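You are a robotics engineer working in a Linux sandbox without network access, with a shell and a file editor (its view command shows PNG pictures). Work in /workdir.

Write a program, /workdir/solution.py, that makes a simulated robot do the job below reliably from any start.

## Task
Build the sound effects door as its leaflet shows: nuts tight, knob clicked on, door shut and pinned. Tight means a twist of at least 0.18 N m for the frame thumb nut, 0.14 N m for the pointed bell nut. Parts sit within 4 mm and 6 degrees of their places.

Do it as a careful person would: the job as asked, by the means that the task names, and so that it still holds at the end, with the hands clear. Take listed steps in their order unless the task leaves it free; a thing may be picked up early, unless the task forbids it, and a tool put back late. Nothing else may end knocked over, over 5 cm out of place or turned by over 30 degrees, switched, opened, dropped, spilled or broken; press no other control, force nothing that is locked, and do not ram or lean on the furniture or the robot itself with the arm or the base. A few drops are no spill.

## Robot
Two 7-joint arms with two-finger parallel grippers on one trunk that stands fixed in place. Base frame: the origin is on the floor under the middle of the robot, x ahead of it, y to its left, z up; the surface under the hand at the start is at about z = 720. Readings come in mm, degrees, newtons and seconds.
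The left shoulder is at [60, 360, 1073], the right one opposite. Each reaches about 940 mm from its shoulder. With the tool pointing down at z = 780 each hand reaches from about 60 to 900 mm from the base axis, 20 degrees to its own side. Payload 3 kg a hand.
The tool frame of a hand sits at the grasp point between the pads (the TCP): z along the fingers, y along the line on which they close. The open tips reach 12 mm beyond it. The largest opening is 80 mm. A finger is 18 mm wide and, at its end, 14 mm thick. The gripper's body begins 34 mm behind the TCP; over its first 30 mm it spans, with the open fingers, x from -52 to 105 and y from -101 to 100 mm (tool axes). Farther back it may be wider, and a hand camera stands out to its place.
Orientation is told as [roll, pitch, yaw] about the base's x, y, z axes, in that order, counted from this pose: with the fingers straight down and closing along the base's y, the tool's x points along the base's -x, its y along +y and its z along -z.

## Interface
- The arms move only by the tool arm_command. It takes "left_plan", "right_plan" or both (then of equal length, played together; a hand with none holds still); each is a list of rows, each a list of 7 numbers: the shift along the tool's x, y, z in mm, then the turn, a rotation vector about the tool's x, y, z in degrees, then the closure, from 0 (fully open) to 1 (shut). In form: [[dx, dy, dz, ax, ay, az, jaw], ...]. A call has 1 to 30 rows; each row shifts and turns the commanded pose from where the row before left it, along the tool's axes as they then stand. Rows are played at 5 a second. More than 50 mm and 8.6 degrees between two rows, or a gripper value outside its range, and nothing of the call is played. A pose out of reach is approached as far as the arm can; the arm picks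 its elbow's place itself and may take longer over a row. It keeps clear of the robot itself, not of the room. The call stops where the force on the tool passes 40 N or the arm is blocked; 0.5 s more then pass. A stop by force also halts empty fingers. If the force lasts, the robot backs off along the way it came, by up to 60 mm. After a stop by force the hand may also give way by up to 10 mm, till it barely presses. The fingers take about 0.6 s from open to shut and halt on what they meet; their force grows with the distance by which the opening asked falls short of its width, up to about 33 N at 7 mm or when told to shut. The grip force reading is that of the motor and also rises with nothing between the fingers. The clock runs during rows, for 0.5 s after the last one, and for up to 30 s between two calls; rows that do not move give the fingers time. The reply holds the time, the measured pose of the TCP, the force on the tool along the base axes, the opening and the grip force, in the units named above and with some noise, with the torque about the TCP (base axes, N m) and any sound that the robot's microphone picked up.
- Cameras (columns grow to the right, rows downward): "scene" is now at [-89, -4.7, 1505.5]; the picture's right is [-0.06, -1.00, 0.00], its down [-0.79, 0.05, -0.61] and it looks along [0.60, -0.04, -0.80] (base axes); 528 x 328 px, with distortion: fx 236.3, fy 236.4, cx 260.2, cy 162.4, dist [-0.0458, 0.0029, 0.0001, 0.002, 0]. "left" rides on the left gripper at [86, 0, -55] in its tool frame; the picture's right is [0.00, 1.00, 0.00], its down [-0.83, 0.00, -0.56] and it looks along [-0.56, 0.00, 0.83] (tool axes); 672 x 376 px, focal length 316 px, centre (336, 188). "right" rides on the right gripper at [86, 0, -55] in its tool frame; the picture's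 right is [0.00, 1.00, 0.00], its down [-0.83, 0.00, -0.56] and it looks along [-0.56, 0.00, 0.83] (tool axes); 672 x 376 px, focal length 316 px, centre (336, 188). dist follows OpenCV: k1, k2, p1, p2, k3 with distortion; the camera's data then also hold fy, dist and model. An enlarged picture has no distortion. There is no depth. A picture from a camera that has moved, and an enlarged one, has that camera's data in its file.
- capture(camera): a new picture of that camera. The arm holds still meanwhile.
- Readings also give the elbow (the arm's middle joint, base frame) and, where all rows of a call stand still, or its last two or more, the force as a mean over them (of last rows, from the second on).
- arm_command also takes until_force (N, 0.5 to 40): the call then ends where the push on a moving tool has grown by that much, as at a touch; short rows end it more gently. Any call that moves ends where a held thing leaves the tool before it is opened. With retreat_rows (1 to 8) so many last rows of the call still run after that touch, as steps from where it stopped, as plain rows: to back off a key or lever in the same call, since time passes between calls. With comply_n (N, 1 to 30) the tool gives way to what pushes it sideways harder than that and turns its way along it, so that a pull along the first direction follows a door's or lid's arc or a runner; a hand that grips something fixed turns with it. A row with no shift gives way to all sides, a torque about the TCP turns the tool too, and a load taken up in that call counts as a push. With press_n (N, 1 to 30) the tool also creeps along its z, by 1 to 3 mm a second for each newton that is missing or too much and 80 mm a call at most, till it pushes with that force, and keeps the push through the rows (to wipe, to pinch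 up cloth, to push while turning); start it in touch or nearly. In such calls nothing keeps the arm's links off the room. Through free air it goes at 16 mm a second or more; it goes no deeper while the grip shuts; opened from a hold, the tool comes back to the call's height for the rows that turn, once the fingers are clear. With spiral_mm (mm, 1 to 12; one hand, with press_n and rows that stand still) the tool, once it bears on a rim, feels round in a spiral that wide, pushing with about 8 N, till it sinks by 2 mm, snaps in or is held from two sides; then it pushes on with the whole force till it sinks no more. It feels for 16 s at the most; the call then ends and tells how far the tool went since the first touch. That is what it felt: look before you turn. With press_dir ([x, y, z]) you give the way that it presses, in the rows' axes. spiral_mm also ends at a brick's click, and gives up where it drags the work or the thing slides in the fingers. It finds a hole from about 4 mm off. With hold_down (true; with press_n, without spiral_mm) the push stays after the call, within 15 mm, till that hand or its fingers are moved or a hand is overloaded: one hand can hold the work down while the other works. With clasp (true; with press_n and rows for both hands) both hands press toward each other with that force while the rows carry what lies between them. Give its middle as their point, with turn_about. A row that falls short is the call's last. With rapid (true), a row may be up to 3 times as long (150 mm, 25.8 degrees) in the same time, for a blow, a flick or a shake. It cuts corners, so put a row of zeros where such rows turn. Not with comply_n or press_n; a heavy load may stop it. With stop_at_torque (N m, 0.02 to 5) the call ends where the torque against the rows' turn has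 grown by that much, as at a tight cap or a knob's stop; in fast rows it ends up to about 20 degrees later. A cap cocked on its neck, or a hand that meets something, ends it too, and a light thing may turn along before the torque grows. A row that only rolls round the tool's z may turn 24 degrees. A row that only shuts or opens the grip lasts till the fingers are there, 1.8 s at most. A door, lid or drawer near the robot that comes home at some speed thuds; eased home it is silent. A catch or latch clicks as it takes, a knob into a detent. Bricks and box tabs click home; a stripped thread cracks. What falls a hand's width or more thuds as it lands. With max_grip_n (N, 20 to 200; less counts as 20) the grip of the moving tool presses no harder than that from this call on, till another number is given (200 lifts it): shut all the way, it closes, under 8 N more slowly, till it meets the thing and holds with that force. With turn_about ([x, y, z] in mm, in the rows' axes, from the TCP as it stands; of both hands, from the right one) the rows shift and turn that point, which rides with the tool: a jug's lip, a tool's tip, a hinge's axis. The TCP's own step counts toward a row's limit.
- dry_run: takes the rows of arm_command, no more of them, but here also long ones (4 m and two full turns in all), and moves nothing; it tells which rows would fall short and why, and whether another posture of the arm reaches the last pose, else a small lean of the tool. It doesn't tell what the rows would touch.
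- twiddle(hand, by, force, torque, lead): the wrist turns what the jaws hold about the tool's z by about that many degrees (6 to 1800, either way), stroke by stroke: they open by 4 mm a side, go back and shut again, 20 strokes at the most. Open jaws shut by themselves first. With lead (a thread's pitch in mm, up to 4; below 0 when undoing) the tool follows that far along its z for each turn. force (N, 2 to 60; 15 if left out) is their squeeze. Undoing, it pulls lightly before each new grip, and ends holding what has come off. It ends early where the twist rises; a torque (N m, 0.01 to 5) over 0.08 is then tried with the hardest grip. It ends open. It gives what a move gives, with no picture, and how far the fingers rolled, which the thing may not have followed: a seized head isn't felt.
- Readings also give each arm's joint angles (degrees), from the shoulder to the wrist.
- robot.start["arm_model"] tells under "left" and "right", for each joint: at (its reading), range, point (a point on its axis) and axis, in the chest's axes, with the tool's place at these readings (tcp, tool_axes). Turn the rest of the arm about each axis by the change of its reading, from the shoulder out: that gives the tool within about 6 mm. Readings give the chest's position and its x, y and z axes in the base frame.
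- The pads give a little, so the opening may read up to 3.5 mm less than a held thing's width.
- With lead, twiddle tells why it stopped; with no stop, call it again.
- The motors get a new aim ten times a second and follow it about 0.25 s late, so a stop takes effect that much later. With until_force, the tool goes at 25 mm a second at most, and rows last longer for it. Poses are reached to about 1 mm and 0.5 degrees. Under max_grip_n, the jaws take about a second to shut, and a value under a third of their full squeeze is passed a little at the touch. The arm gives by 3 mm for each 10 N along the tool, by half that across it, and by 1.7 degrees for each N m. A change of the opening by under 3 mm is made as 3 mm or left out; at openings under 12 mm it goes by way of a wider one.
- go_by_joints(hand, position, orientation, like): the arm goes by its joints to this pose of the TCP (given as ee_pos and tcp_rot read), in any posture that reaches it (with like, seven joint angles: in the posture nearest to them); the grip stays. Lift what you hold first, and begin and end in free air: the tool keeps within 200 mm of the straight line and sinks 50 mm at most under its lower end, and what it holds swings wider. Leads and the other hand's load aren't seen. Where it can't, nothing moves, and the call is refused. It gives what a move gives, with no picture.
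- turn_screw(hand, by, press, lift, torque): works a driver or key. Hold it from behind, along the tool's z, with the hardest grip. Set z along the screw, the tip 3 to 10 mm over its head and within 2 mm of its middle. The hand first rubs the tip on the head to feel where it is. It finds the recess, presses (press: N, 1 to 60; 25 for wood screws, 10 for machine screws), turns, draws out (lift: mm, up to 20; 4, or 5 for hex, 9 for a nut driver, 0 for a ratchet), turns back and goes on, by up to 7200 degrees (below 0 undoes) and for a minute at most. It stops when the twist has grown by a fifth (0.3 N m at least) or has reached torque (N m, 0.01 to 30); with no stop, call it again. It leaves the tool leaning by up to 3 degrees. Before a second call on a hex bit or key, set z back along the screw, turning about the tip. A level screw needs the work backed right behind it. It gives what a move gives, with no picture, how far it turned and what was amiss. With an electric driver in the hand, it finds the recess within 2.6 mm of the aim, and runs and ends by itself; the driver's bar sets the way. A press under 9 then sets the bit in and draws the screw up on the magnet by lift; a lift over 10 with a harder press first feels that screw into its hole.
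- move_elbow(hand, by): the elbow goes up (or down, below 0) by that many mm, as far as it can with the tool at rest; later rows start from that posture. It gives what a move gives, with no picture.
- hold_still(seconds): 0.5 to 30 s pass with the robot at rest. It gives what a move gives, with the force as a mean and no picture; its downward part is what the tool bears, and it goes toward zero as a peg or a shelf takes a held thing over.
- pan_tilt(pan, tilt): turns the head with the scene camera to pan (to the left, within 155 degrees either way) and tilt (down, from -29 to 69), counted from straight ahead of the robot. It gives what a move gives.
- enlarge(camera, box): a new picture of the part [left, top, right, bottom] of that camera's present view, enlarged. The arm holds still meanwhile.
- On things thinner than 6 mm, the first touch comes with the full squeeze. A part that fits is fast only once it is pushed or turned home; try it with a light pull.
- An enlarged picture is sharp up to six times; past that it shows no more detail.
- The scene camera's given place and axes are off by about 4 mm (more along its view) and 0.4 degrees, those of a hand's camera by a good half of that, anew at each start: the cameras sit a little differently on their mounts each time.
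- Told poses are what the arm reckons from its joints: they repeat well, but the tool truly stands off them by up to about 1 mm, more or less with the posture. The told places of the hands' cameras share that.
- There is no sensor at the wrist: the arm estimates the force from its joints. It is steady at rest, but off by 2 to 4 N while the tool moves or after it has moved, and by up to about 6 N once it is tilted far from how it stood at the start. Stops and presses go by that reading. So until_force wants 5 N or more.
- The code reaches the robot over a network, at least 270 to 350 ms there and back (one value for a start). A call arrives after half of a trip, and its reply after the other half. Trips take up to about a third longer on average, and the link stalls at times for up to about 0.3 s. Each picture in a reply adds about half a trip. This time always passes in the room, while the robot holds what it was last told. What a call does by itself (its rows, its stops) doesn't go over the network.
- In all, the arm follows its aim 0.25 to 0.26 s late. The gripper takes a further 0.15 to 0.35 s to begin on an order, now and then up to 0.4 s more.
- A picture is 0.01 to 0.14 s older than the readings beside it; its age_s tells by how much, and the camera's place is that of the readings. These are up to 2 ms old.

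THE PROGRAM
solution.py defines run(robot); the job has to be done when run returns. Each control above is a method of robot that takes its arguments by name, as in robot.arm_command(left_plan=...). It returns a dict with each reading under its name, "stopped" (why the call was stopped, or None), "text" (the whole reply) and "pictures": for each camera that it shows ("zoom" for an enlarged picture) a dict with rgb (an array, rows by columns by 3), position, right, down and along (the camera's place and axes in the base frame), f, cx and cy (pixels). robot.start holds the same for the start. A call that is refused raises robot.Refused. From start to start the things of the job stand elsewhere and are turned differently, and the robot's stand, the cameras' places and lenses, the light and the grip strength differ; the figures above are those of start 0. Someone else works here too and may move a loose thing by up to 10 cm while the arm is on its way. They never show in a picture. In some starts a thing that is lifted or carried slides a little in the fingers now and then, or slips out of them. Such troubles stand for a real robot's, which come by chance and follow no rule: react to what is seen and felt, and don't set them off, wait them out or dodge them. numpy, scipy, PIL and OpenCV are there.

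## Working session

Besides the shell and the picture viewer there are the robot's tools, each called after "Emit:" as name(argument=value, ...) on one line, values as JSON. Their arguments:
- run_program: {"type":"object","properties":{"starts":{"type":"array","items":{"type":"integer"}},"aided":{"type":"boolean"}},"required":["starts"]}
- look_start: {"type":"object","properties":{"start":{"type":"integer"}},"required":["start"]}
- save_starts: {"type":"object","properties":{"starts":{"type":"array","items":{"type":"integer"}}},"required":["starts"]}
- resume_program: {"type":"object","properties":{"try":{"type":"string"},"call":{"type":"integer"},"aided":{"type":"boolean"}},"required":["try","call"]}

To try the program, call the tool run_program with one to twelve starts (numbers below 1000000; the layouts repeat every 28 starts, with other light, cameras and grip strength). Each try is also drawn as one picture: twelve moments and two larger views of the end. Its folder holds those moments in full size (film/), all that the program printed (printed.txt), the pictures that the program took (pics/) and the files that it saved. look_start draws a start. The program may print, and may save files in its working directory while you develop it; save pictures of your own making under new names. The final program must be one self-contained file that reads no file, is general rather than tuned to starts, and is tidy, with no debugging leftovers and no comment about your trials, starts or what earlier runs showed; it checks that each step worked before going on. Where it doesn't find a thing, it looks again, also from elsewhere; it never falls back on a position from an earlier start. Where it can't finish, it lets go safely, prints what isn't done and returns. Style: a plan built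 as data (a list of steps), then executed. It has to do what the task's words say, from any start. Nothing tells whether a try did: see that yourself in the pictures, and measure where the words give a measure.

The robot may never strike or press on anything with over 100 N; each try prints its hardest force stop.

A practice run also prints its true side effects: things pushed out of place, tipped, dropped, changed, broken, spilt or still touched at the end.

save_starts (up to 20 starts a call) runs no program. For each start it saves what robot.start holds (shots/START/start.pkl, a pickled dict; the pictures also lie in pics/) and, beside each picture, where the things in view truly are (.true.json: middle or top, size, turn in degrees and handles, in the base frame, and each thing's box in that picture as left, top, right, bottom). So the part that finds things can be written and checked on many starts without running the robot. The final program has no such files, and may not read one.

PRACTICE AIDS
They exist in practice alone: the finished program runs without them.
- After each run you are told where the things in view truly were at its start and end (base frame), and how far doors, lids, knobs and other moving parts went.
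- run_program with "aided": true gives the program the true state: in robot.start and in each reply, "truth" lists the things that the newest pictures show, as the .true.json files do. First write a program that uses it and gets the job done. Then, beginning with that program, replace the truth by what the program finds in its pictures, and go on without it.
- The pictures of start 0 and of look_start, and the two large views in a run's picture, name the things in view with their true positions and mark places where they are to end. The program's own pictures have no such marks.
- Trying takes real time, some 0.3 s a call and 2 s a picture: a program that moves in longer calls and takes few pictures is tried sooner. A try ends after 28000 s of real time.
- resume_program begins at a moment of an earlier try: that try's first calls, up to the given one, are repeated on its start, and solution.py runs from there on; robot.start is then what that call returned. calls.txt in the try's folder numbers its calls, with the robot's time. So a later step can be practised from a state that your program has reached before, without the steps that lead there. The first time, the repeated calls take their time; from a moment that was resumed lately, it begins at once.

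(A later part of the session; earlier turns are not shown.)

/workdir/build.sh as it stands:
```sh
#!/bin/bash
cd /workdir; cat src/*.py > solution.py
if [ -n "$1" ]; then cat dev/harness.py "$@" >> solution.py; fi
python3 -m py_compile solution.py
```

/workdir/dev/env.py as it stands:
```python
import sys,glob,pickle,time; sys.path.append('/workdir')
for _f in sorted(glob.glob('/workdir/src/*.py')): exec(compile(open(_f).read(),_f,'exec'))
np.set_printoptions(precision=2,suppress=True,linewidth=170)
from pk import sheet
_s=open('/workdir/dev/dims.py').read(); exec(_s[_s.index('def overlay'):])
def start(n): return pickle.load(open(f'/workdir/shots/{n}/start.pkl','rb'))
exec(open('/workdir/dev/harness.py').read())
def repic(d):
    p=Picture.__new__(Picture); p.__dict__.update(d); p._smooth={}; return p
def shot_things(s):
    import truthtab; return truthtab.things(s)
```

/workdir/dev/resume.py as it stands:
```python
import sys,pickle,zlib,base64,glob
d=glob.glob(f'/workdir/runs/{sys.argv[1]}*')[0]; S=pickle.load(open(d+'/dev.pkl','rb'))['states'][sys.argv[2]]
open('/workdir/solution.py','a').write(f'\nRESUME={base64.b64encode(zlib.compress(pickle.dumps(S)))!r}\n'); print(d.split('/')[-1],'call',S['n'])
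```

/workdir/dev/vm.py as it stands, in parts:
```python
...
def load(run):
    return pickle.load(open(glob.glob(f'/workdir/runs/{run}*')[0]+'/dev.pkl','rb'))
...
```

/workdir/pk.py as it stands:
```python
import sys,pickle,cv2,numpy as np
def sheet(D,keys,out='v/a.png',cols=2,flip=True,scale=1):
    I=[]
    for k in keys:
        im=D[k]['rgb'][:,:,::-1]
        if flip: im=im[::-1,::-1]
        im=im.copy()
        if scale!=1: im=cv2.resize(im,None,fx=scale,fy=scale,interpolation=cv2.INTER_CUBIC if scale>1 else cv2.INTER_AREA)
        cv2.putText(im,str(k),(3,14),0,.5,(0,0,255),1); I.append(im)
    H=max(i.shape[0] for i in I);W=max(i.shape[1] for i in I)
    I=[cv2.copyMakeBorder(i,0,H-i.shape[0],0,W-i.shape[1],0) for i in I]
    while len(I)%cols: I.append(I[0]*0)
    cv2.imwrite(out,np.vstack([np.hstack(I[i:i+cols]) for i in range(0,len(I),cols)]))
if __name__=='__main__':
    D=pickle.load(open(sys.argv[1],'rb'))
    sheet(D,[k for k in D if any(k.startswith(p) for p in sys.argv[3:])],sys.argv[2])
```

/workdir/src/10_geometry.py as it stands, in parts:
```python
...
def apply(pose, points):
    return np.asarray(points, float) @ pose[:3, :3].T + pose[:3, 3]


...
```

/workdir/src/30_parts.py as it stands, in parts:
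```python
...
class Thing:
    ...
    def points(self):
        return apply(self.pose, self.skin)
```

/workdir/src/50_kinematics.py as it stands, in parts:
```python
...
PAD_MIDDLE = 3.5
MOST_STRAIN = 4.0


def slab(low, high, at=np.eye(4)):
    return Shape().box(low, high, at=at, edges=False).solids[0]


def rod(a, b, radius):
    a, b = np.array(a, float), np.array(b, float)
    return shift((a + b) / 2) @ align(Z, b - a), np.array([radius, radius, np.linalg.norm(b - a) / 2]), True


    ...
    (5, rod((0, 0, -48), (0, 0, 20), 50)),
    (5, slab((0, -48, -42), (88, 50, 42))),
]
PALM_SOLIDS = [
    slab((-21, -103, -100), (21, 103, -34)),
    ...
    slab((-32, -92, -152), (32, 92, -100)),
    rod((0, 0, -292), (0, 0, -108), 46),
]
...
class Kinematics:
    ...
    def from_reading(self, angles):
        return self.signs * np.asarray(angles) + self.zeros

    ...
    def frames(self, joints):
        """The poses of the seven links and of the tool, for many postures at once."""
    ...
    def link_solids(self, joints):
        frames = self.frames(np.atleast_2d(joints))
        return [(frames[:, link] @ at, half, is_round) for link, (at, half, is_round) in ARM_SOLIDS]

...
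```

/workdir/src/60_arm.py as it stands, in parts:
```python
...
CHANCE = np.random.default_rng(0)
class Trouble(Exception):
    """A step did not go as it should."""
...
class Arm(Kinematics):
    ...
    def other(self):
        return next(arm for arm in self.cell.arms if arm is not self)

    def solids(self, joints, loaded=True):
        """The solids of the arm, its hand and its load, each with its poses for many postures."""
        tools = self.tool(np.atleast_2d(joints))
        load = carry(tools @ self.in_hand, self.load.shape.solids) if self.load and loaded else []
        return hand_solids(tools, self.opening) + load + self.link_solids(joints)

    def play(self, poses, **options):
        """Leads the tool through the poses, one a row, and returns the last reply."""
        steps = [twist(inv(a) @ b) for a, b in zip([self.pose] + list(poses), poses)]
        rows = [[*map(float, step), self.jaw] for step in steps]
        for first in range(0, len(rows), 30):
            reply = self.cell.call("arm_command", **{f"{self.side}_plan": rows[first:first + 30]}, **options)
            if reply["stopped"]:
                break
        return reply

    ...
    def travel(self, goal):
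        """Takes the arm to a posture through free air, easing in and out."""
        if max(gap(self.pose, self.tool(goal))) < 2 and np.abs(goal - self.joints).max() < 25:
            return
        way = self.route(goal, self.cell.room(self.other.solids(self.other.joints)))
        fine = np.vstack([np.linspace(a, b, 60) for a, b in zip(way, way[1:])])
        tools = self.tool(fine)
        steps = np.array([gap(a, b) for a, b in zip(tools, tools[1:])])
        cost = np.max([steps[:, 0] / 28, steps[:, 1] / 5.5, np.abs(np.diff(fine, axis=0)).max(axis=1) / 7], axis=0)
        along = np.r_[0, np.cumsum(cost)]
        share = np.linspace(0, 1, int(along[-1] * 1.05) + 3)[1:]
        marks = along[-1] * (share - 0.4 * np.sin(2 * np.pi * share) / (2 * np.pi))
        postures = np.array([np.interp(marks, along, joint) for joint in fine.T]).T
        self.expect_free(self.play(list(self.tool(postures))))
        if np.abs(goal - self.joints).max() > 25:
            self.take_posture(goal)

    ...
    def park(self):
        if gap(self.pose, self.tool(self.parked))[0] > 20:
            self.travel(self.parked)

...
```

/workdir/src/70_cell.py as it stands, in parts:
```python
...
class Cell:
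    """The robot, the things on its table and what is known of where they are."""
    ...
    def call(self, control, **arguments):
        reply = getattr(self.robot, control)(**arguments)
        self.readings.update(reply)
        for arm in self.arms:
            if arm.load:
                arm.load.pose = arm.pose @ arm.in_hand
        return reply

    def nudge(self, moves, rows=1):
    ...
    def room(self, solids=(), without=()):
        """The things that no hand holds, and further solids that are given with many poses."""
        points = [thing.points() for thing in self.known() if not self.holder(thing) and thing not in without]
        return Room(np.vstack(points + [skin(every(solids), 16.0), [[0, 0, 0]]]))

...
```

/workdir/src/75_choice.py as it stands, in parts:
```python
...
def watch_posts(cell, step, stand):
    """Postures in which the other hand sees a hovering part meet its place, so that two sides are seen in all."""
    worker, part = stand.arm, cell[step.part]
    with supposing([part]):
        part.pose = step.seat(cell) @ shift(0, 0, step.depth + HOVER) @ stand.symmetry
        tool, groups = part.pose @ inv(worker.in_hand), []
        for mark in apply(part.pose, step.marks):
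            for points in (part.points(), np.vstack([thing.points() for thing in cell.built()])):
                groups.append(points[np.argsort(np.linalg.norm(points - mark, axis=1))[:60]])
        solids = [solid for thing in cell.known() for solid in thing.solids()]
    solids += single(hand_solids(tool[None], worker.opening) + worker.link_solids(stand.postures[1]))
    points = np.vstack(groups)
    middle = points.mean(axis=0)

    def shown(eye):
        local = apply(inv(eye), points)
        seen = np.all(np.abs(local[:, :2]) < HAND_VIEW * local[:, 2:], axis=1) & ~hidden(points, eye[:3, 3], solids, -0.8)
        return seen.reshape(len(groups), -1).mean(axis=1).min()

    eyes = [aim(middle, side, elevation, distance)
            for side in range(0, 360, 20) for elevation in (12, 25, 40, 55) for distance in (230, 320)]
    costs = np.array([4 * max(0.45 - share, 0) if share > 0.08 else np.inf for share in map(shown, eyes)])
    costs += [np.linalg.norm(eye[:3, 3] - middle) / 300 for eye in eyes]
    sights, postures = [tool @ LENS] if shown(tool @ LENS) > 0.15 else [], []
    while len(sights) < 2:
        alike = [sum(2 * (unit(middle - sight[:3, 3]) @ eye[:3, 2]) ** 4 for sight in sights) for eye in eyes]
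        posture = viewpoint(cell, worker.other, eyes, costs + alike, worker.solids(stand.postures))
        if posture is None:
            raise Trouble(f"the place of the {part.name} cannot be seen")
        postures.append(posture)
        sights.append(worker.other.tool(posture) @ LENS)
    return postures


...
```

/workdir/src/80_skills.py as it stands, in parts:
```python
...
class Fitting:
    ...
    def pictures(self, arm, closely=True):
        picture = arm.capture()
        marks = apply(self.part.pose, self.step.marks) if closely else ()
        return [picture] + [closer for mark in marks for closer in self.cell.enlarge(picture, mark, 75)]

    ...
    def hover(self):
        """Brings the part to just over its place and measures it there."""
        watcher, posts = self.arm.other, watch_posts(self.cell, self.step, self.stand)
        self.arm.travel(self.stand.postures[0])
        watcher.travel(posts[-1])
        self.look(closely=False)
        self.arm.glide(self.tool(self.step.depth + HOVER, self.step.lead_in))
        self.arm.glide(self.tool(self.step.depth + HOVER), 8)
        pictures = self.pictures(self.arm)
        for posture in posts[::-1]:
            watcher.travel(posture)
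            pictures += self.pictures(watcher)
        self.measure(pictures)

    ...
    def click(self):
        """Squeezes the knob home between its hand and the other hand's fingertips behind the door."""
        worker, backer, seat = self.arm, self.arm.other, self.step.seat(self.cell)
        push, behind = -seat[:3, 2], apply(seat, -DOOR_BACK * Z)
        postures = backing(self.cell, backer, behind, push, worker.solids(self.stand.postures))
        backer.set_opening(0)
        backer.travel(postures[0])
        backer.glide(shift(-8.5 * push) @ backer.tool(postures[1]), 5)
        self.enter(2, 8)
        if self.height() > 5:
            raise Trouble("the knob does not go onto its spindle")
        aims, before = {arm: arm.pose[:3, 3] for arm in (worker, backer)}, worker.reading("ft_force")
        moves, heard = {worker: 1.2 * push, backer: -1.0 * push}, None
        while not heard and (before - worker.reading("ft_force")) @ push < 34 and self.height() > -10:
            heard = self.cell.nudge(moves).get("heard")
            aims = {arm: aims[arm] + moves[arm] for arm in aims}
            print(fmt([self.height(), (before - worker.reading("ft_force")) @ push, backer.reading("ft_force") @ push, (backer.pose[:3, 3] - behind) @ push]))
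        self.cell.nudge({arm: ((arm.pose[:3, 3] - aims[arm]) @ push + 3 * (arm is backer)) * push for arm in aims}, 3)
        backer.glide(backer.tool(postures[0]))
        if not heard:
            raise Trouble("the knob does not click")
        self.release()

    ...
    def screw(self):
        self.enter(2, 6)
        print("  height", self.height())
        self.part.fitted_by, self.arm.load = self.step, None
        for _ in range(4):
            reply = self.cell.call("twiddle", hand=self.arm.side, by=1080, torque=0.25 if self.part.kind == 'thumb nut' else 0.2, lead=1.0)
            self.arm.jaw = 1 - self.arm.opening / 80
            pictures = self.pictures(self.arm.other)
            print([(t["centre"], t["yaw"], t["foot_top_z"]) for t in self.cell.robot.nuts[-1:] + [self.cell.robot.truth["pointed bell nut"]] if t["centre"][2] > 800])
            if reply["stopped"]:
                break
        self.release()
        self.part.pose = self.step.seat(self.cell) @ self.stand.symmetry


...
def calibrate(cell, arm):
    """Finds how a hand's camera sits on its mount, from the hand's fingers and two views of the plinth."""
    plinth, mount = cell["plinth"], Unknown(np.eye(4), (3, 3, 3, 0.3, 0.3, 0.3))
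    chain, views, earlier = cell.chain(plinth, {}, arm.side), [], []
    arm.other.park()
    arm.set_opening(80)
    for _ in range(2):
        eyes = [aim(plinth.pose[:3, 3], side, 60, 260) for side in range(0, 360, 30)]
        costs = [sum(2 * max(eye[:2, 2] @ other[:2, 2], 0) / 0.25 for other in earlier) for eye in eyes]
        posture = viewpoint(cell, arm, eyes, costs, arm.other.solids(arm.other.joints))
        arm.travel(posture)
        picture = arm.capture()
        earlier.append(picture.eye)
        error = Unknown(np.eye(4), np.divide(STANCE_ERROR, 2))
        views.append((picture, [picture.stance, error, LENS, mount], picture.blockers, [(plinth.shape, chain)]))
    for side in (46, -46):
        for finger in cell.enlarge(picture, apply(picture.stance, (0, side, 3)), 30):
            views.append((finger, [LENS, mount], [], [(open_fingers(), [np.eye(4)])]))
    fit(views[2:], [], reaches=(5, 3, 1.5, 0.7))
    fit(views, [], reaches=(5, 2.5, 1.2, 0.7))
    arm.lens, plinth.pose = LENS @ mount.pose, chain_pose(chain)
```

```bash
cd /workdir && cat runs/019_start13/printed.txt | tail -30; cat runs/020_start13/printed.txt | tail -40; cat dev/e8.py; cat dev/p1.py; cat truthtab.py
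```

```text
== second nut call 306 t=797 cpu=1
  fetch second nut l0 0.4
  [309] m0 l2 second nut 0.96 [0.5 0.4 0.1 0.0 0.0 -2.7] 
  [315] m1 l2 second nut* 0.81 
  [317] arm_command right F=[1.3, 1.0, -1.4] z=1098.7 stopped= right hand out of reach, approached as far as the arm can: row 15 (row 15: the arm would meet the other arm; short by 9.0 mm and 2.0 degrees)
  [318] arm_command right F=[1.5, 1.2, -1.0] z=1096.7 stopped= right hand out of reach, approached as far as the arm can: row 1 (row 1: the arm would meet the other arm; short by 14.0 mm and 0.0 degrees)
  [319] REFUSED go_by_joints: it found no way there; nothing moved
Traceback (most recent call last):
  File "solution.py", line 1701, in f
    try: r=getattr(s._r,n)(**kw)
           ~~~~~~~~~~~~~~~^^^^^^
Refused: it found no way there; nothing moved

== fail call 319 t=823 cpu=2
  [65] arm_command right F=[-0.2, -1.8, 0.0] z=1319.4 stopped= right hand out of reach, approached as far as the arm can: row 11 (row 11: the arm would meet the other arm; short by 10.0 mm and 0.0 degrees)
10 ['row 11 (row 11: the arm would meet the other arm; short by 10.0 mm and 0.0 degrees)'] None [22.21]
11 [] None [7.36]
13 [] None [13.07]
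14 [] None [16.47]
15 [] None [10.81]
16 [] None [7.9]
17 [] None [9.1]
18 [] None [9.24]
19 UnboundLocalError("cannot access local variable 'reply' where it is not associated with a value")
20 [] None [5.73]
21 [] None [9.28]
22 [] None [7.76]
23 [] None [12.12]
25 [] None [8.27]
27 [] None [12.48]
28 [] None [10.41]
29 [] None [7.83]
30 [] None [12.95]
31 [] None [7.54]
32 [] None [6.37]
33 [] None [16.07]
34 [] None [9.22]
35 [] None [12.34]
36 [] None [14.33]
  [209] arm_command right F=[1.5, 1.2, 0.8] z=1202.5 stopped= right hand out of reach, approached as far as the arm can: row 20 (row 20: the arm would meet the other arm; short by 7.0 mm and 0.0 degrees)
38 ['row 20 (row 20: the arm would meet the other arm; short by 7.0 mm and 0.0 degrees)'] None [20.09]
40 [] None [16.35]
41 [] None [10.96]
43 [] None [14.25]
44 [] None [7.83]
45 [] None [6.68]
47 [] None [10.26]
48 [] None [9.05]
50 [] None [15.63]
51 [] None [13.7]
52 [] None [15.27]
53 [] None [6.65]
54 [] None [9.87]
55 [] None [12.82]
def run(robot):
    c=open_cell(robot); l,r=c.arms; rng=np.random.default_rng(1); out=[]
    for n,T in true_poses(robot.start['truth']).items(): c[n].pose=T
    def rand(arm,p):
        for _ in range(100):
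            sg=-np.sign(arm.shoulder[1])
            d=unit([rng.uniform(-.3,1),sg*rng.uniform(-.6,1.3),rng.uniform(-1,.1)])
            T=shift(p)@align(Z,d)@turn(Z,rng.uniform(0,360)); J,s=arm.postures(T[None])
            if s.min()<1.2: return J[0,s[0].argmin()]
    for k in range(56):
        try:
            r.park()
            if k%2==0: l.travel(rand(l,(rng.uniform(400,520),rng.uniform(0,120),rng.uniform(1060,1150))))
            back=rng.choice([0,0,0,60,120,200,280]); target=apply(l.pose,-back*Z)+rng.normal(0,15,3)
            r.travel(rand(r,target+(rng.uniform(-100,100),-380,rng.uniform(-40,60))))
            off=rng.choice([0,0,0,100,200]); goal=shift(target-apply(r.pose,-off*Z))@r.pose
            if goal[2,3]<1020: continue
            s=r.pose; n=int(gap(s,goal)[0]/12)+1; poses=[s@from_twist(twist(inv(s)@goal)*(i+1)/n) for i in range(n)]
            room=c.room(l.solids(l.joints)); J=r.joints; ok=[]
            for p in poses:
                J=r.solve(p[None],J[None])[0][0]
                if room.clearance(r.solids(J),30)[0]<6: break
                ok.append(p)
            q=r.play(ok[:30],until_force=12); why=[v for kk,v in q.items() if 'out of reach' in kk]
            out.append((l.joints,r.joints,why,q['stopped'])); print(k,why,q['stopped'],room.clearance(r.solids(r.joints),150))
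            r.line(s,30)
        except Exception as e: print(k,repr(e))
    pickle.dump(out,open('self.pkl','wb'))
exec(open('/workdir/dev/env.py').read())
class Fake:
    def __init__(s,n): s.start=start(n)
for n in map(int,sys.argv[1:]):
    c=Cell(Fake(n))
    for name,T in true_poses(shot_things(n)).items(): c[name].pose=T
    hull_bare(c); out=[];t=time.process_time(); mv=[]
    for st in PLAN:
        part=c[st.part]
        if part.pose is None: continue
        with foreseeing(c,st): w=way_to_fit(c,st)
        if w.cost>GOOD_ENOUGH:
            w2,pose=way_to_better_spot(c,st)
            mv.append(f'[{st.part} {w.cost:.1f}: '+(wtxt(w2)+f' to {pose[:2,3].round()}]' if w2 else 'NONE]'))
            if w2: part.pose=pose
    for st in PLAN:
        part=c[st.part]
        if part.pose is None: continue
        out.append(wtxt(way_to_fit(c,st)))
        part.pose=st.seat(c); part.fitted_by=st
    print(f'{n:2d}',' | '.join(out),'\n     ',*mv,'%.0fs'%(time.process_time()-t),flush=True)
import json,glob
import numpy as np
def things(s):
    T={}
    for c in ['scene','left','right']:
        for t in json.load(open(f'/workdir/shots/{s}/pics/000_{c}.true.json'))['things']:
            T[(t['name'],tuple(t['centre']))]=t
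    return list(T.values())
if __name__=='__main__':
  names=['door plinth','hinge post','latch post','lintel','small door','slotted door rest','door leaflet','pin block']
  print('   '+' '.join(f'{n[:17]:>17}' for n in names))
  for s in range(28):
    T=things(s)
    row=[]
    for n in names:
        t=[t for t in T if t['name']==n]
        row.append('%5d,%5d,%5d'%(t[0]['centre'][0],t[0]['centre'][1],t[0]['yaw']) if t else ' '*17)
    print('%2d'%s,' '.join(row))
  names=['bell dome','china door knob','frame thumb nut','pointed bell nut','locking pin']
  for s in range(28):
    T=things(s)
    row=[]
    for n in names:
        for t in [t for t in T if t['name']==n]:
          row.append('%s %4d,%4d,%3d t%d'%(n[:5],*t['centre'],t['tilt']))
    print('%2d'%s,' | '.join(row))
  import collections
  print(collections.Counter((t['name'],tuple(t['size']),t['tilt'],tuple(t['foot_top_z'])) for s in range(28) for t in things(s)))
```

```bash
cd /workdir && cat > dev/g1.py <<'EOF'
exec(open('/workdir/dev/env.py').read())
class Fake:
    def __init__(s,n): s.start=start(n)
c=Cell(Fake(13)); l,r=c.arms
out=pickle.load(open('runs/020_start13/self.pkl','rb'))
d=pickle.load(open('runs/019_start13/dev.pkl','rb'))
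for n,cn,kw,rp in d['log']:
    if n in(317,318): out.append((l.from_reading(rp['left_joint angles']),r.from_reading(rp['right_joint angles']),['x'],None))
def pts(a,J):
    F=a.frames(J); return [a.shoulder,F[3,:3,3],F[4,:3,3],F[6,:3,3],apply(F[7],(0,0,-100)),F[7,:3,3]]
def seg(a,b,c,d):
    t=np.linspace(0,1,40)[:,None]; return np.linalg.norm((a+t*(b-a))[:,None]-(c+t*(d-c)),axis=2).min()
names=['up','fore','j6','fl','hand']
for L,R,why,st in out:
    P,Q=pts(l,L),pts(r,R)
    D=np.array([[seg(P[i],P[i+1],Q[j],Q[j+1]) for j in range(5)] for i in range(5)])
    print('BLOCK' if why else '     ',' '.join(f'{names[i]}-{names[j]} {D[i,j]:.0f}' for i,j in [(1,1),(1,2),(2,1),(1,3),(3,1),(2,2),(2,3),(3,2),(3,3),(1,4),(4,1),(2,4),(4,2),(3,4),(4,3),(4,4)]))
EOF
python3 dev/g1.py
```

```text
      fore-fore 362 fore-j6 281 j6-fore 290 fore-fl 281 fl-fore 290 j6-j6 204 j6-fl 204 fl-j6 204 fl-fl 204 fore-hand 307 hand-fore 306 j6-hand 236 hand-j6 226 fl-hand 206 hand-fl 206 hand-hand 206
BLOCK fore-fore 302 fore-j6 256 j6-fore 302 fore-fl 180 fl-fore 335 j6-j6 256 j6-fl 180 fl-j6 313 fl-fl 212 fore-hand 148 hand-fore 334 j6-hand 146 hand-j6 318 fl-hand 124 hand-fl 215 hand-hand 124
      fore-fore 260 fore-j6 260 j6-fore 260 fore-fl 284 fl-fore 222 j6-j6 260 j6-fl 282 fl-j6 202 fl-fl 202 fore-hand 378 hand-fore 204 j6-hand 378 hand-j6 148 fl-hand 307 hand-fl 148 hand-hand 243
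      fore-fore 333 fore-j6 333 j6-fore 332 fore-fl 290 fl-fore 266 j6-j6 332 j6-fl 262 fl-j6 266 fl-fl 205 fore-hand 233 hand-fore 223 j6-hand 182 hand-j6 223 fl-hand 149 hand-fl 192 hand-hand 149
      fore-fore 365 fore-j6 365 j6-fore 356 fore-fl 295 fl-fore 301 j6-j6 355 j6-fl 259 fl-j6 301 fl-fl 224 fore-hand 229 hand-fore 275 j6-hand 174 hand-j6 277 fl-hand 147 hand-fl 223 hand-hand 148
      fore-fore 285 fore-j6 272 j6-fore 241 fore-fl 272 fl-fore 241 j6-j6 213 j6-fl 213 fl-j6 213 fl-fl 213 fore-hand 327 hand-fore 341 j6-hand 252 hand-j6 307 fl-hand 252 hand-fl 307 hand-hand 325
      fore-fore 285 fore-j6 285 j6-fore 217 fore-fl 293 fl-fore 217 j6-j6 217 j6-fl 211 fl-j6 217 fl-fl 208 fore-hand 271 hand-fore 279 j6-hand 195 hand-j6 279 fl-hand 159 hand-fl 220 hand-hand 159
      fore-fore 287 fore-j6 287 j6-fore 281 fore-fl 248 fl-fore 283 j6-j6 281 j6-fl 209 fl-j6 283 fl-fl 209 fore-hand 201 hand-fore 341 j6-hand 137 hand-j6 341 fl-hand 137 hand-fl 289 hand-hand 224
      fore-fore 267 fore-j6 233 j6-fore 256 fore-fl 229 fl-fore 233 j6-j6 200 j6-fl 187 fl-j6 194 fl-fl 144 fore-hand 237 hand-fore 233 j6-hand 190 hand-j6 203 fl-hand 138 hand-fl 143 hand-hand 120
BLOCK fore-fore 324 fore-j6 286 j6-fore 324 fore-fl 238 fl-fore 348 j6-j6 286 j6-fl 236 fl-j6 312 fl-fl 234 fore-hand 228 hand-fore 349 j6-hand 210 hand-j6 327 fl-hand 175 hand-fl 238 hand-hand 175
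      fore-fore 303 fore-j6 300 j6-fore 303 fore-fl 225 fl-fore 310 j6-j6 294 j6-fl 199 fl-j6 294 fl-fl 199 fore-hand 181 hand-fore 320 j6-hand 129 hand-j6 319 fl-hand 121 hand-fl 225 hand-hand 138
      fore-fore 313 fore-j6 312 j6-fore 313 fore-fl 274 fl-fore 287 j6-j6 312 j6-fl 274 fl-j6 282 fl-fl 199 fore-hand 265 hand-fore 243 j6-hand 253 hand-j6 238 fl-hand 149 hand-fl 138 hand-hand 61
      fore-fore 337 fore-j6 332 j6-fore 337 fore-fl 274 fl-fore 341 j6-j6 332 j6-fl 274 fl-j6 312 fl-fl 229 fore-hand 250 hand-fore 317 j6-hand 250 hand-j6 280 fl-hand 176 hand-fl 184 hand-hand 112
      fore-fore 291 fore-j6 246 j6-fore 291 fore-fl 162 fl-fore 348 j6-j6 246 j6-fl 162 fl-j6 297 fl-fl 210 fore-hand 122 hand-fore 349 j6-hand 122 hand-j6 302 fl-hand 150 hand-fl 212 hand-hand 150
      fore-fore 328 fore-j6 288 j6-fore 328 fore-fl 288 fl-fore 287 j6-j6 287 j6-fl 287 fl-j6 230 fl-fl 210 fore-hand 307 hand-fore 252 j6-hand 302 hand-j6 205 fl-hand 211 hand-fl 142 hand-hand 134
      fore-fore 346 fore-j6 346 j6-fore 348 fore-fl 321 fl-fore 322 j6-j6 348 j6-fl 321 fl-j6 322 fl-fl 244 fore-hand 272 hand-fore 273 j6-hand 265 hand-j6 270 fl-hand 164 hand-fl 169 hand-hand 81
      fore-fore 315 fore-j6 356 j6-fore 315 fore-fl 254 fl-fore 335 j6-j6 324 j6-fl 221 fl-j6 324 fl-fl 221 fore-hand 160 hand-fore 432 j6-hand 131 hand-j6 418 fl-hand 131 hand-fl 321 hand-hand 237
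      fore-fore 239 fore-j6 207 j6-fore 239 fore-fl 154 fl-fore 272 j6-j6 207 j6-fl 154 fl-j6 225 fl-fl 135 fore-hand 150 hand-fore 272 j6-hand 150 hand-j6 228 fl-hand 86 hand-fl 135 hand-hand 67
      fore-fore 275 fore-j6 254 j6-fore 275 fore-fl 240 fl-fore 255 j6-j6 254 j6-fl 240 fl-j6 202 fl-fl 159 fore-hand 241 hand-fore 233 j6-hand 241 hand-j6 181 fl-hand 158 hand-fl 100 hand-hand 85
      fore-fore 345 fore-j6 356 j6-fore 312 fore-fl 258 fl-fore 312 j6-j6 308 j6-fl 201 fl-j6 308 fl-fl 201 fore-hand 168 hand-fore 401 j6-hand 102 hand-j6 374 fl-hand 102 hand-fl 271 hand-hand 178
      fore-fore 224 fore-j6 224 j6-fore 171 fore-fl 264 fl-fore 171 j6-j6 171 j6-fl 197 fl-j6 171 fl-fl 176 fore-hand 263 hand-fore 219 j6-hand 195 hand-j6 219 fl-hand 147 hand-fl 177 hand-hand 138
      fore-fore 323 fore-j6 347 j6-fore 323 fore-fl 255 fl-fore 331 j6-j6 322 j6-fl 215 fl-j6 322 fl-fl 215 fore-hand 165 hand-fore 425 j6-hand 117 hand-j6 413 fl-hand 117 hand-fl 306 hand-hand 207
      fore-fore 318 fore-j6 302 j6-fore 317 fore-fl 242 fl-fore 318 j6-j6 283 j6-fl 226 fl-j6 280 fl-fl 199 fore-hand 220 hand-fore 322 j6-hand 209 hand-j6 288 fl-hand 140 hand-fl 199 hand-hand 125
      fore-fore 255 fore-j6 272 j6-fore 255 fore-fl 238 fl-fore 288 j6-j6 272 j6-fl 210 fl-j6 288 fl-fl 210 fore-hand 195 hand-fore 382 j6-hand 135 hand-j6 384 fl-hand 135 hand-fl 310 hand-hand 231
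      fore-fore 251 fore-j6 251 j6-fore 251 fore-fl 209 fl-fore 308 j6-j6 251 j6-fl 209 fl-j6 308 fl-fl 228 fore-hand 165 hand-fore 388 j6-hand 148 hand-j6 388 fl-hand 149 hand-fl 325 hand-hand 248
      fore-fore 277 fore-j6 277 j6-fore 191 fore-fl 286 fl-fore 191 j6-j6 191 j6-fl 208 fl-j6 191 fl-fl 177 fore-hand 273 hand-fore 232 j6-hand 205 hand-j6 232 fl-hand 140 hand-fl 177 hand-hand 119
      fore-fore 279 fore-j6 250 j6-fore 233 fore-fl 250 fl-fore 233 j6-j6 199 j6-fl 194 fl-j6 199 fl-fl 194 fore-hand 282 hand-fore 332 j6-hand 204 hand-j6 283 fl-hand 204 hand-fl 269 hand-hand 270
      fore-fore 316 fore-j6 249 j6-fore 299 fore-fl 214 fl-fore 299 j6-j6 264 j6-fl 173 fl-j6 264 fl-fl 173 fore-hand 191 hand-fore 398 j6-hand 115 hand-j6 370 fl-hand 115 hand-fl 276 hand-hand 200
      fore-fore 365 fore-j6 365 j6-fore 283 fore-fl 349 fl-fore 282 j6-j6 283 j6-fl 272 fl-j6 282 fl-fl 234 fore-hand 330 hand-fore 292 j6-hand 266 hand-j6 292 fl-hand 196 hand-fl 232 hand-hand 164
      fore-fore 309 fore-j6 309 j6-fore 309 fore-fl 280 fl-fore 286 j6-j6 309 j6-fl 280 fl-j6 285 fl-fl 198 fore-hand 244 hand-fore 244 j6-hand 231 hand-j6 225 fl-hand 127 hand-fl 121 hand-hand 43
      fore-fore 342 fore-j6 342 j6-fore 342 fore-fl 294 fl-fore 311 j6-j6 342 j6-fl 294 fl-j6 309 fl-fl 213 fore-hand 237 hand-fore 261 j6-hand 228 hand-j6 239 fl-hand 127 hand-fl 135 hand-hand 52
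      fore-fore 407 fore-j6 407 j6-fore 407 fore-fl 311 fl-fore 334 j6-j6 407 j6-fl 309 fl-j6 316 fl-fl 211 fore-hand 218 hand-fore 254 j6-hand 211 hand-j6 224 fl-hand 117 hand-fl 126 hand-hand 67
BLOCK fore-fore 227 fore-j6 167 j6-fore 220 fore-fl 163 fl-fore 222 j6-j6 144 j6-fl 131 fl-j6 144 fl-fl 131 fore-hand 179 hand-fore 288 j6-hand 140 hand-j6 227 fl-hand 139 hand-fl 170 hand-hand 162
      fore-fore 316 fore-j6 316 j6-fore 316 fore-fl 283 fl-fore 289 j6-j6 316 j6-fl 283 fl-j6 288 fl-fl 204 fore-hand 257 hand-fore 242 j6-hand 244 hand-j6 233 fl-hand 138 hand-fl 129 hand-hand 40
      fore-fore 428 fore-j6 426 j6-fore 428 fore-fl 333 fl-fore 377 j6-j6 426 j6-fl 333 fl-j6 352 fl-fl 253 fore-hand 254 hand-fore 305 j6-hand 254 hand-j6 266 fl-hand 171 hand-fl 171 hand-hand 106
      fore-fore 286 fore-j6 286 j6-fore 292 fore-fl 230 fl-fore 311 j6-j6 292 j6-fl 230 fl-j6 300 fl-fl 193 fore-hand 163 hand-fore 305 j6-hand 160 hand-j6 271 fl-hand 93 hand-fl 173 hand-hand 84
      fore-fore 294 fore-j6 252 j6-fore 294 fore-fl 190 fl-fore 353 j6-j6 252 j6-fl 190 fl-j6 288 fl-fl 225 fore-hand 175 hand-fore 353 j6-hand 175 hand-j6 286 fl-hand 203 hand-fl 224 hand-hand 202
      fore-fore 332 fore-j6 299 j6-fore 332 fore-fl 202 fl-fore 405 j6-j6 299 j6-fl 202 fl-j6 372 fl-fl 271 fore-hand 128 hand-fore 410 j6-hand 128 hand-j6 373 fl-hand 182 hand-fl 274 hand-hand 191
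      fore-fore 268 fore-j6 268 j6-fore 268 fore-fl 264 fl-fore 269 j6-j6 268 j6-fl 264 fl-j6 269 fl-fl 197 fore-hand 246 hand-fore 250 j6-hand 237 hand-j6 239 fl-hand 132 hand-fl 134 hand-hand 40
      fore-fore 295 fore-j6 208 j6-fore 279 fore-fl 208 fl-fore 273 j6-j6 195 j6-fl 195 fl-j6 189 fl-fl 174 fore-hand 252 hand-fore 278 j6-hand 219 hand-j6 197 fl-hand 174 hand-fl 172 hand-hand 171
      fore-fore 384 fore-j6 318 j6-fore 391 fore-fl 305 fl-fore 317 j6-j6 322 j6-fl 300 fl-j6 258 fl-fl 200 fore-hand 305 hand-fore 237 j6-hand 292 hand-j6 196 fl-hand 187 hand-fl 114 hand-hand 94
      fore-fore 327 fore-j6 261 j6-fore 334 fore-fl 261 fl-fore 255 j6-j6 263 j6-fl 263 fl-j6 179 fl-fl 171 fore-hand 302 hand-fore 173 j6-hand 286 hand-j6 109 fl-hand 179 hand-fl 75 hand-hand 79
      fore-fore 381 fore-j6 318 j6-fore 342 fore-fl 255 fl-fore 342 j6-j6 301 j6-fl 205 fl-j6 301 fl-fl 205 fore-hand 202 hand-fore 434 j6-hand 131 hand-j6 402 fl-hand 131 hand-fl 300 hand-hand 210
      fore-fore 400 fore-j6 372 j6-fore 319 fore-fl 269 fl-fore 319 j6-j6 288 j6-fl 188 fl-j6 288 fl-fl 188 fore-hand 177 hand-fore 377 j6-hand 106 hand-j6 340 fl-hand 106 hand-fl 256 hand-hand 198
      fore-fore 341 fore-j6 335 j6-fore 341 fore-fl 275 fl-fore 311 j6-j6 335 j6-fl 271 fl-j6 305 fl-fl 213 fore-hand 248 hand-fore 283 j6-hand 223 hand-j6 283 fl-hand 142 hand-fl 195 hand-hand 114
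      fore-fore 329 fore-j6 329 j6-fore 329 fore-fl 358 fl-fore 275 j6-j6 329 j6-fl 334 fl-j6 275 fl-fl 254 fore-hand 349 hand-fore 245 j6-hand 302 hand-j6 245 fl-hand 229 hand-fl 204 hand-hand 190
BLOCK fore-fore 269 fore-j6 200 j6-fore 269 fore-fl 200 fl-fore 281 j6-j6 196 j6-fl 196 fl-j6 203 fl-fl 203 fore-hand 285 hand-fore 313 j6-hand 268 hand-j6 225 fl-hand 259 hand-fl 225 hand-hand 262
BLOCK fore-fore 269 fore-j6 200 j6-fore 269 fore-fl 200 fl-fore 281 j6-j6 196 j6-fl 196 fl-j6 203 fl-fl 203 fore-hand 285 hand-fore 312 j6-hand 268 hand-j6 225 fl-hand 258 hand-fl 225 hand-hand 261
```

```bash
cd /workdir && python3 - <<'EOF'
import re
def sub(f,a,b,n=1):
    s=open(f).read(); assert a in s,(f,a); open(f,'w').write(s.replace(a,b) if n==0 else s.replace(a,b,n))
sub('src/50_kinematics.py','''    (5, slab((0, -48, -42), (88, 50, 42))),
]''','''    (5, slab((0, -48, -42), (88, 50, 42))),
    (6, rod((0, 0, -85), (0, 0, 30), 46)),
]''')
sub('src/50_kinematics.py','rod((0, 0, -292), (0, 0, -108), 46)','rod((0, 0, -200), (0, 0, -108), 46)')
sub('src/50_kinematics.py','MOST_STRAIN = 4.0\n','MOST_STRAIN = 4.0\nBERTH = 42.0\n')
sub('src/60_arm.py','''    def play(self, poses, **options):''','''    def berth(self, joints=None):
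        """The arm's solids as the other arm must reckon with them: the robot keeps its links well apart."""
        joints = self.joints if joints is None else joints
        links = [(poses, half + BERTH, is_round) for poses, half, is_round in self.link_solids(joints)]
        return self.solids(joints) + links

    def play(self, poses, **options):''')
sub('src/60_arm.py','self.cell.room(self.other.solids(self.other.joints))','self.cell.room(self.other.berth())')
sub('src/70_cell.py','''        reply = getattr(self.robot, control)(**arguments)
        self.readings.update(reply)
''','''        try:
            reply = getattr(self.robot, control)(**arguments)
        except self.robot.Refused as refusal:
            raise Trouble(f"{control} was refused: {refusal}") from None
        self.readings.update(reply)
        reply["stopped"] = reply.get("stopped") or next((key for key in reply if "out of reach" in key), None)
''')
sub('src/75_choice.py','worker.solids(stand.postures))','worker.berth(stand.postures))')
sub('src/80_skills.py','worker.solids(self.stand.postures))','worker.berth(self.stand.postures))')
sub('src/80_skills.py','arm.other.solids(arm.other.joints))','arm.other.berth())')
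sub('src/80_skills.py','''        self.part.fitted_by, self.arm.load = self.step, None
        for _ in range(4):''','''        self.part.fitted_by, self.arm.load = self.step, None
        self.arm.other.park()
        for _ in range(4):''')
sub('src/80_skills.py',"            pictures = self.pictures(self.arm.other)\n","            pictures = self.pictures(self.arm)\n")
EOF
./build.sh dev/a1.py; python3 dev/resume.py 017 end
```

```text
017_start13 call 306
```

Emit:
resume_program(try="017_start13", call=306, aided=true)

```text
start 13: the program ran to its end; ended at 1065 s after 53 calls; force stops 0; side effects: fx bell is still touched; picture: runs/021_start13/film.png
truly, at the start (base frame, mm): door plinth middle [605.0, 102.0, 740.0], turned -156.0 degrees; hinge post middle [698.0, 257.0, 741.0], turned -133.0 degrees; latch post middle [385.0, -38.0, 745.0], turned -137.0 degrees; small door middle [561.0, -169.0, 806.0], turned -131.0 degrees; lintel middle [464.0, -19.0, 746.0], turned -49.0 degrees; bell dome middle [851.0, 95.0, 729.0], turned -31.0 degrees; locking pin middle [808.0, 289.0, 727.0], turned 5.0 degrees; china door knob middle [684.0, -56.0, 733.0], turned -3.0 degrees; frame thumb nut middle [414.0, 120.0, 727.0], turned 23.0 degrees; frame thumb nut middle [494.0, 219.0, 727.0], turned 130.0 degrees; pointed bell nut middle [723.0, -14.0, 731.0], turned 11.0 degrees; slotted door rest middle [571.0, -175.0, 732.0], turned -131.0 degrees; pin block middle [788.0, 46.0, 735.0], turned -135.0 degrees; door leaflet middle [880.0, -157.0, 853.0], turned -148.0 degrees
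truly, at the end (base frame, mm): door plinth middle [605.0, 102.0, 740.0], turned -156.0 degrees; hinge post middle [672.0, 122.0, 842.0], turned -156.0 degrees; latch post middle [547.0, 72.0, 842.0], turned -156.0 degrees; small door middle [601.0, 105.0, 842.0], turned -157.0 degrees; lintel middle [611.0, 88.0, 952.0], turned -156.0 degrees; bell dome middle [591.0, -49.0, 784.0], turned -95.0 degrees; locking pin middle [539.0, 87.0, 859.0], turned 21.0 degrees; china door knob middle [571.0, 104.0, 821.0], turned 23.0 degrees; frame thumb nut middle [675.0, 116.0, 951.0], turned 60.0 degrees; frame thumb nut middle [548.0, 61.0, 951.0], turned -161.0 degrees; pointed bell nut middle [723.0, -14.0, 731.0], turned 11.0 degrees; slotted door rest middle [571.0, -175.0, 732.0], turned -131.0 degrees; pin block middle [788.0, 46.0, 735.0], turned -135.0 degrees; door leaflet middle [880.0, -157.0, 853.0], turned -148.0 degrees
== second nut call 306 t=797 cpu=1
  fetch second nut l0 0.4
  [309] m0 l2 second nut 0.96 [0.7 0.7 0.1 0.0 0.0 -1.9] 
  [315] m1 l2 second nut* 0.89 [-0.4 -0.1 -0.5 -0.3 0.1 0.0] 
  [319] m2 l2 second nut* 0.89 | plinth 1.00 [0.9 0.4 0.0 0.0 0.1 0.0] | hinge post 0.98 | latch post 0.95 | door 0.96 | lintel 0.93 | knob 0.97 | pin 0.97 | first nut 0.87 
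  [329] m3 l6 second nut* 0.92 [0.7 -0.2 -0.1 0.1 -0.3 -0.0] | plinth 0.99 [0.6 0.1 0.1 0.0 -0.1 -0.0] | hinge post 0.88 | latch post 0.92 | door 0.81 | lintel 0.91 | knob 1.00 | pin 0.89 | first nut 0.87 
  miss [-0.3 -0.4 15.4]
  [331] arm_command left F=[2.1, 1.0, -1.0] z=964.8 stopped=stopped in row 7 (left hand): the force on the tool changed by as much
  height 6.322897514704778
  [335] twiddle left F=[1.0, 0.7, -1.5] z=961.7 stopped= fingers rolled: 1080.0 strokes: 7
[([547.0, 59.0, 953.0], -156.0, [946.0, 961.0])]
  [338] twiddle left F=[0.6, 0.5, -1.3] z=959.9 stopped= fingers rolled: 1000.0 strokes: 7
[([549.0, 60.0, 951.0], -77.0, [943.0, 958.0])]
  [341] twiddle left F=[1.4, -0.3, -1.1] z=959.7 stopped=the twist at the wrist rose to the torque asked for fingers rolled: 184.0 strokes: 4
[([548.0, 61.0, 951.0], -161.0, [943.0, 958.0])]
  [348] m4 l3 second nut 0.96 [-2.5 -1.0 -1.1 0.5 0.0 -0.5] | plinth 0.98 [-1.3 -0.9 -0.2 -0.0 -0.0 -0.2] | hinge post 0.00 | latch post 0.89 | door 0.78 | lintel 0.99 | knob 0.88 | pin 0.93 | first nut 0.88 
  seat error [-0.2  0.  -0.2  0.5  0.3  0. ] truth ([548.0, 61.0, 951.0], -161.0, 0, [943.0, 958.0])
== dome call 348 t=1036 cpu=11
  fetch dome r35 0.5
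  [353] m5 r2 dome 0.78 [1.0 0.0 -0.0 0.0 -0.0 0.0] 
  [359] m6 r2 dome* 0.80 [1.6 -0.1 -0.6 -0.2 -0.3 -0.2] 
Traceback (most recent call last):
  File "solution.py", line 1608, in fit_part
    fitting.hover()
    ~~~~~~~~~~~~~^^
  File "solution.py", line 1511, in hover
    watcher, posts = self.arm.other, watch_posts(self.cell, self.step, self.stand)
                                     ~~~~~~~~~~~^^^^^^^^^^^^^^^^^^^^^^^^^^^^^^^^^^
  File "solution.py", line 1364, in watch_posts
    raise Trouble(f"the place of the {part.name} cannot be seen")
<run_path>.Trouble: the place of the dome cannot be seen

== fail call 359 t=1064 cpu=13
```

```bash
cd /workdir && cat > dev/ed.py <<'EOF'
def sub(f,a,b,n=1):
    import glob
    f=glob.glob(f'/workdir/src/{f}*')[0] if f[0].isdigit() else '/workdir/'+f
    s=open(f).read(); assert a in s,(f,a); assert n==0 or s.count(a)==1,(f,a,s.count(a)); open(f,'w').write(s.replace(a,b))
def between(f,a,b,new):
    import glob
    f=glob.glob(f'/workdir/src/{f}*')[0] if f[0].isdigit() else '/workdir/'+f
    s=open(f).read(); i=s.index(a); j=s.index(b,i) if b else len(s); open(f,'w').write(s[:i]+new+s[j:])
EOF
python3 - <<'EOF'
exec(open('/workdir/dev/ed.py').read())
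sub('75','''                groups.append(points[np.argsort(np.linalg.norm(points - mark, axis=1))[:60]])
''','''                distances = np.linalg.norm(points - mark, axis=1)
                groups.append(CHANCE.choice(points[distances < distances.min() + 25], 80))
''')
EOF
./build.sh dev/a1.py; python3 dev/resume.py 021 dome
```

```text
021_start13 call 348
```

Emit:
resume_program(try="021_start13", call=348, aided=true)

```text
start 13: the program ran to its end; ended at 1379 s after 93 calls; force stops 0; side effects: none; picture: runs/022_start13/film.png
truly, at the start (base frame, mm): door plinth middle [605.0, 102.0, 740.0], turned -156.0 degrees; hinge post middle [698.0, 257.0, 741.0], turned -133.0 degrees; latch post middle [385.0, -38.0, 745.0], turned -137.0 degrees; small door middle [561.0, -169.0, 806.0], turned -131.0 degrees; lintel middle [464.0, -19.0, 746.0], turned -49.0 degrees; bell dome middle [851.0, 95.0, 729.0], turned -31.0 degrees; locking pin middle [808.0, 289.0, 727.0], turned 5.0 degrees; china door knob middle [684.0, -56.0, 733.0], turned -3.0 degrees; frame thumb nut middle [414.0, 120.0, 727.0], turned 23.0 degrees; frame thumb nut middle [494.0, 219.0, 727.0], turned 130.0 degrees; pointed bell nut middle [723.0, -14.0, 731.0], turned 11.0 degrees; slotted door rest middle [571.0, -175.0, 732.0], turned -131.0 degrees; pin block middle [788.0, 46.0, 735.0], turned -135.0 degrees; door leaflet middle [880.0, -157.0, 853.0], turned -148.0 degrees
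truly, at the end (base frame, mm): door plinth middle [605.0, 102.0, 740.0], turned -156.0 degrees; hinge post middle [673.0, 121.0, 842.0], turned -156.0 degrees; latch post middle [548.0, 71.0, 842.0], turned -156.0 degrees; small door middle [602.0, 104.0, 842.0], turned -157.0 degrees; lintel middle [612.0, 86.0, 952.0], turned -156.0 degrees; bell dome middle [612.0, 87.0, 957.0], turned 139.0 degrees; locking pin middle [540.0, 87.0, 860.0], turned 21.0 degrees; china door knob middle [572.0, 103.0, 821.0], turned 23.0 degrees; frame thumb nut middle [676.0, 114.0, 951.0], turned 60.0 degrees; frame thumb nut middle [548.0, 59.0, 951.0], turned -161.0 degrees; pointed bell nut middle [612.0, 86.0, 978.0], turned -34.0 degrees; pin block middle [788.0, 46.0, 735.0], turned -135.0 degrees; slotted door rest middle [571.0, -175.0, 732.0], turned -131.0 degrees; door leaflet middle [880.0, -157.0, 853.0], turned -148.0 degrees
 first nut 0.93 | second nut 0.92 
  miss [-0.3 -0.0 32.8]
  height -0.8193554439013724
  [382] m4 r4 dome 0.92 [-1.4 0.1 -1.1 0.3 0.2 0.0] | plinth 0.98 [-0.6 0.7 0.1 -0.1 0.0 -0.0] | hinge post 0.77 | latch post 0.90 | door 0.89 | lintel 0.95 | knob 0.84 | pin 0.94 | first nut 0.93 | second nut 0.94 
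  seat error [ -0.7  -0.2  -0.9   0.3  -0.1 -30. ] truth ([612.0, 89.0, 957.0], 139.0, 0, [948.0, 967.0])
== bell nut call 383 t=1118 cpu=7
  fetch bell nut r20 0.9
  [388] m5 r2 bell nut 0.83 [1.0 0.6 -0.0 0.0 -0.0 0.0] 
  [394] m6 r2 bell nut* 0.84 [0.4 -0.2 0.2 -0.5 -1.1 -0.2] 
  [398] m7 r2 bell nut* 0.79 [-0.0 0.1 -0.2 0.1 0.6 0.0] 
  [400] arm_command right F=[0.2, 1.2, 1.9] z=736.8 stopped=stopped in row 7 (right hand): the force on the tool changed by as muc
  [404] m8 r2 bell nut 0.83 [-0.7 0.1 -0.0 -0.0 0.0 -0.0] 
  fetch bell nut r0 0.6
  [408] m9 r2 bell nut 0.90 
  [414] m10 r2 bell nut* 0.87 [-0.2 -0.2 -0.2 -0.6 0.8 0.0] 
  [418] m11 r2 bell nut* 0.86 [0.2 0.2 -0.2 0.5 -0.4 -0.0] | plinth 0.96 | hinge post 0.94 | latch post 0.87 | door 0.92 | lintel 0.91 | dome 0.92 | knob 0.87 | pin 0.96 | first nut 0.95 | second nut 0.92 
  [424] m12 r4 bell nut* 0.84 | plinth 0.98 [0.8 0.3 -0.1 -0.0 -0.0 0.0] | hinge post 0.97 | latch post 0.92 | door 0.92 | lintel 0.92 | dome 0.89 | knob 0.86 | pin 0.97 | first nut 0.95 | second nut 0.88 
  miss [-0.3 0.3 12.8]
  [426] arm_command right F=[0.0, 1.3, 1.2] z=987.3 stopped=stopped in row 6 (right hand): the force on the tool changed by as muc
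  height 4.525584303219944
  [428] twiddle right F=[0.6, 1.9, 1.2] z=986.6 stopped= fingers rolled: 1010.0 strokes: 7
[([548.0, 60.0, 951.0], -161.0, [943.0, 958.0]), ([611.0, 88.0, 981.0], 39.0, [970.0, 993.0])]
  [431] twiddle right F=[1.1, 1.3, 1.4] z=985.5 stopped= fingers rolled: 910.0 strokes: 6
[([548.0, 60.0, 951.0], -161.0, [943.0, 958.0]), ([611.0, 88.0, 979.0], -146.0, [967.0, 990.0])]
  [434] twiddle right F=[-0.3, 0.4, 0.7] z=985.7 stopped=the twist at the wrist rose to the torque asked for fingers rolled: 260.0 strokes: 5
[([548.0, 59.0, 951.0], -161.0, [943.0, 958.0]), ([612.0, 86.0, 978.0], -34.0, [966.0, 990.0])]
  [441] m13 r3 bell nut 0.82 [-1.5 -2.3 -2.5 0.3 0.4 -0.1] | plinth 0.89 | hinge post 0.95 | latch post 0.89 | door 0.84 | lintel 0.93 | dome 0.96 | knob 0.88 | pin 1.00 | first nut 0.95 | second nut 0.92 
  seat error [  -0.     0.6   -1.4    0.9   -0.2 -150. ] truth ([612.0, 86.0, 978.0], -34.0, 0, [966.0, 990.0])
== end call 441 t=1377 cpu=16
```

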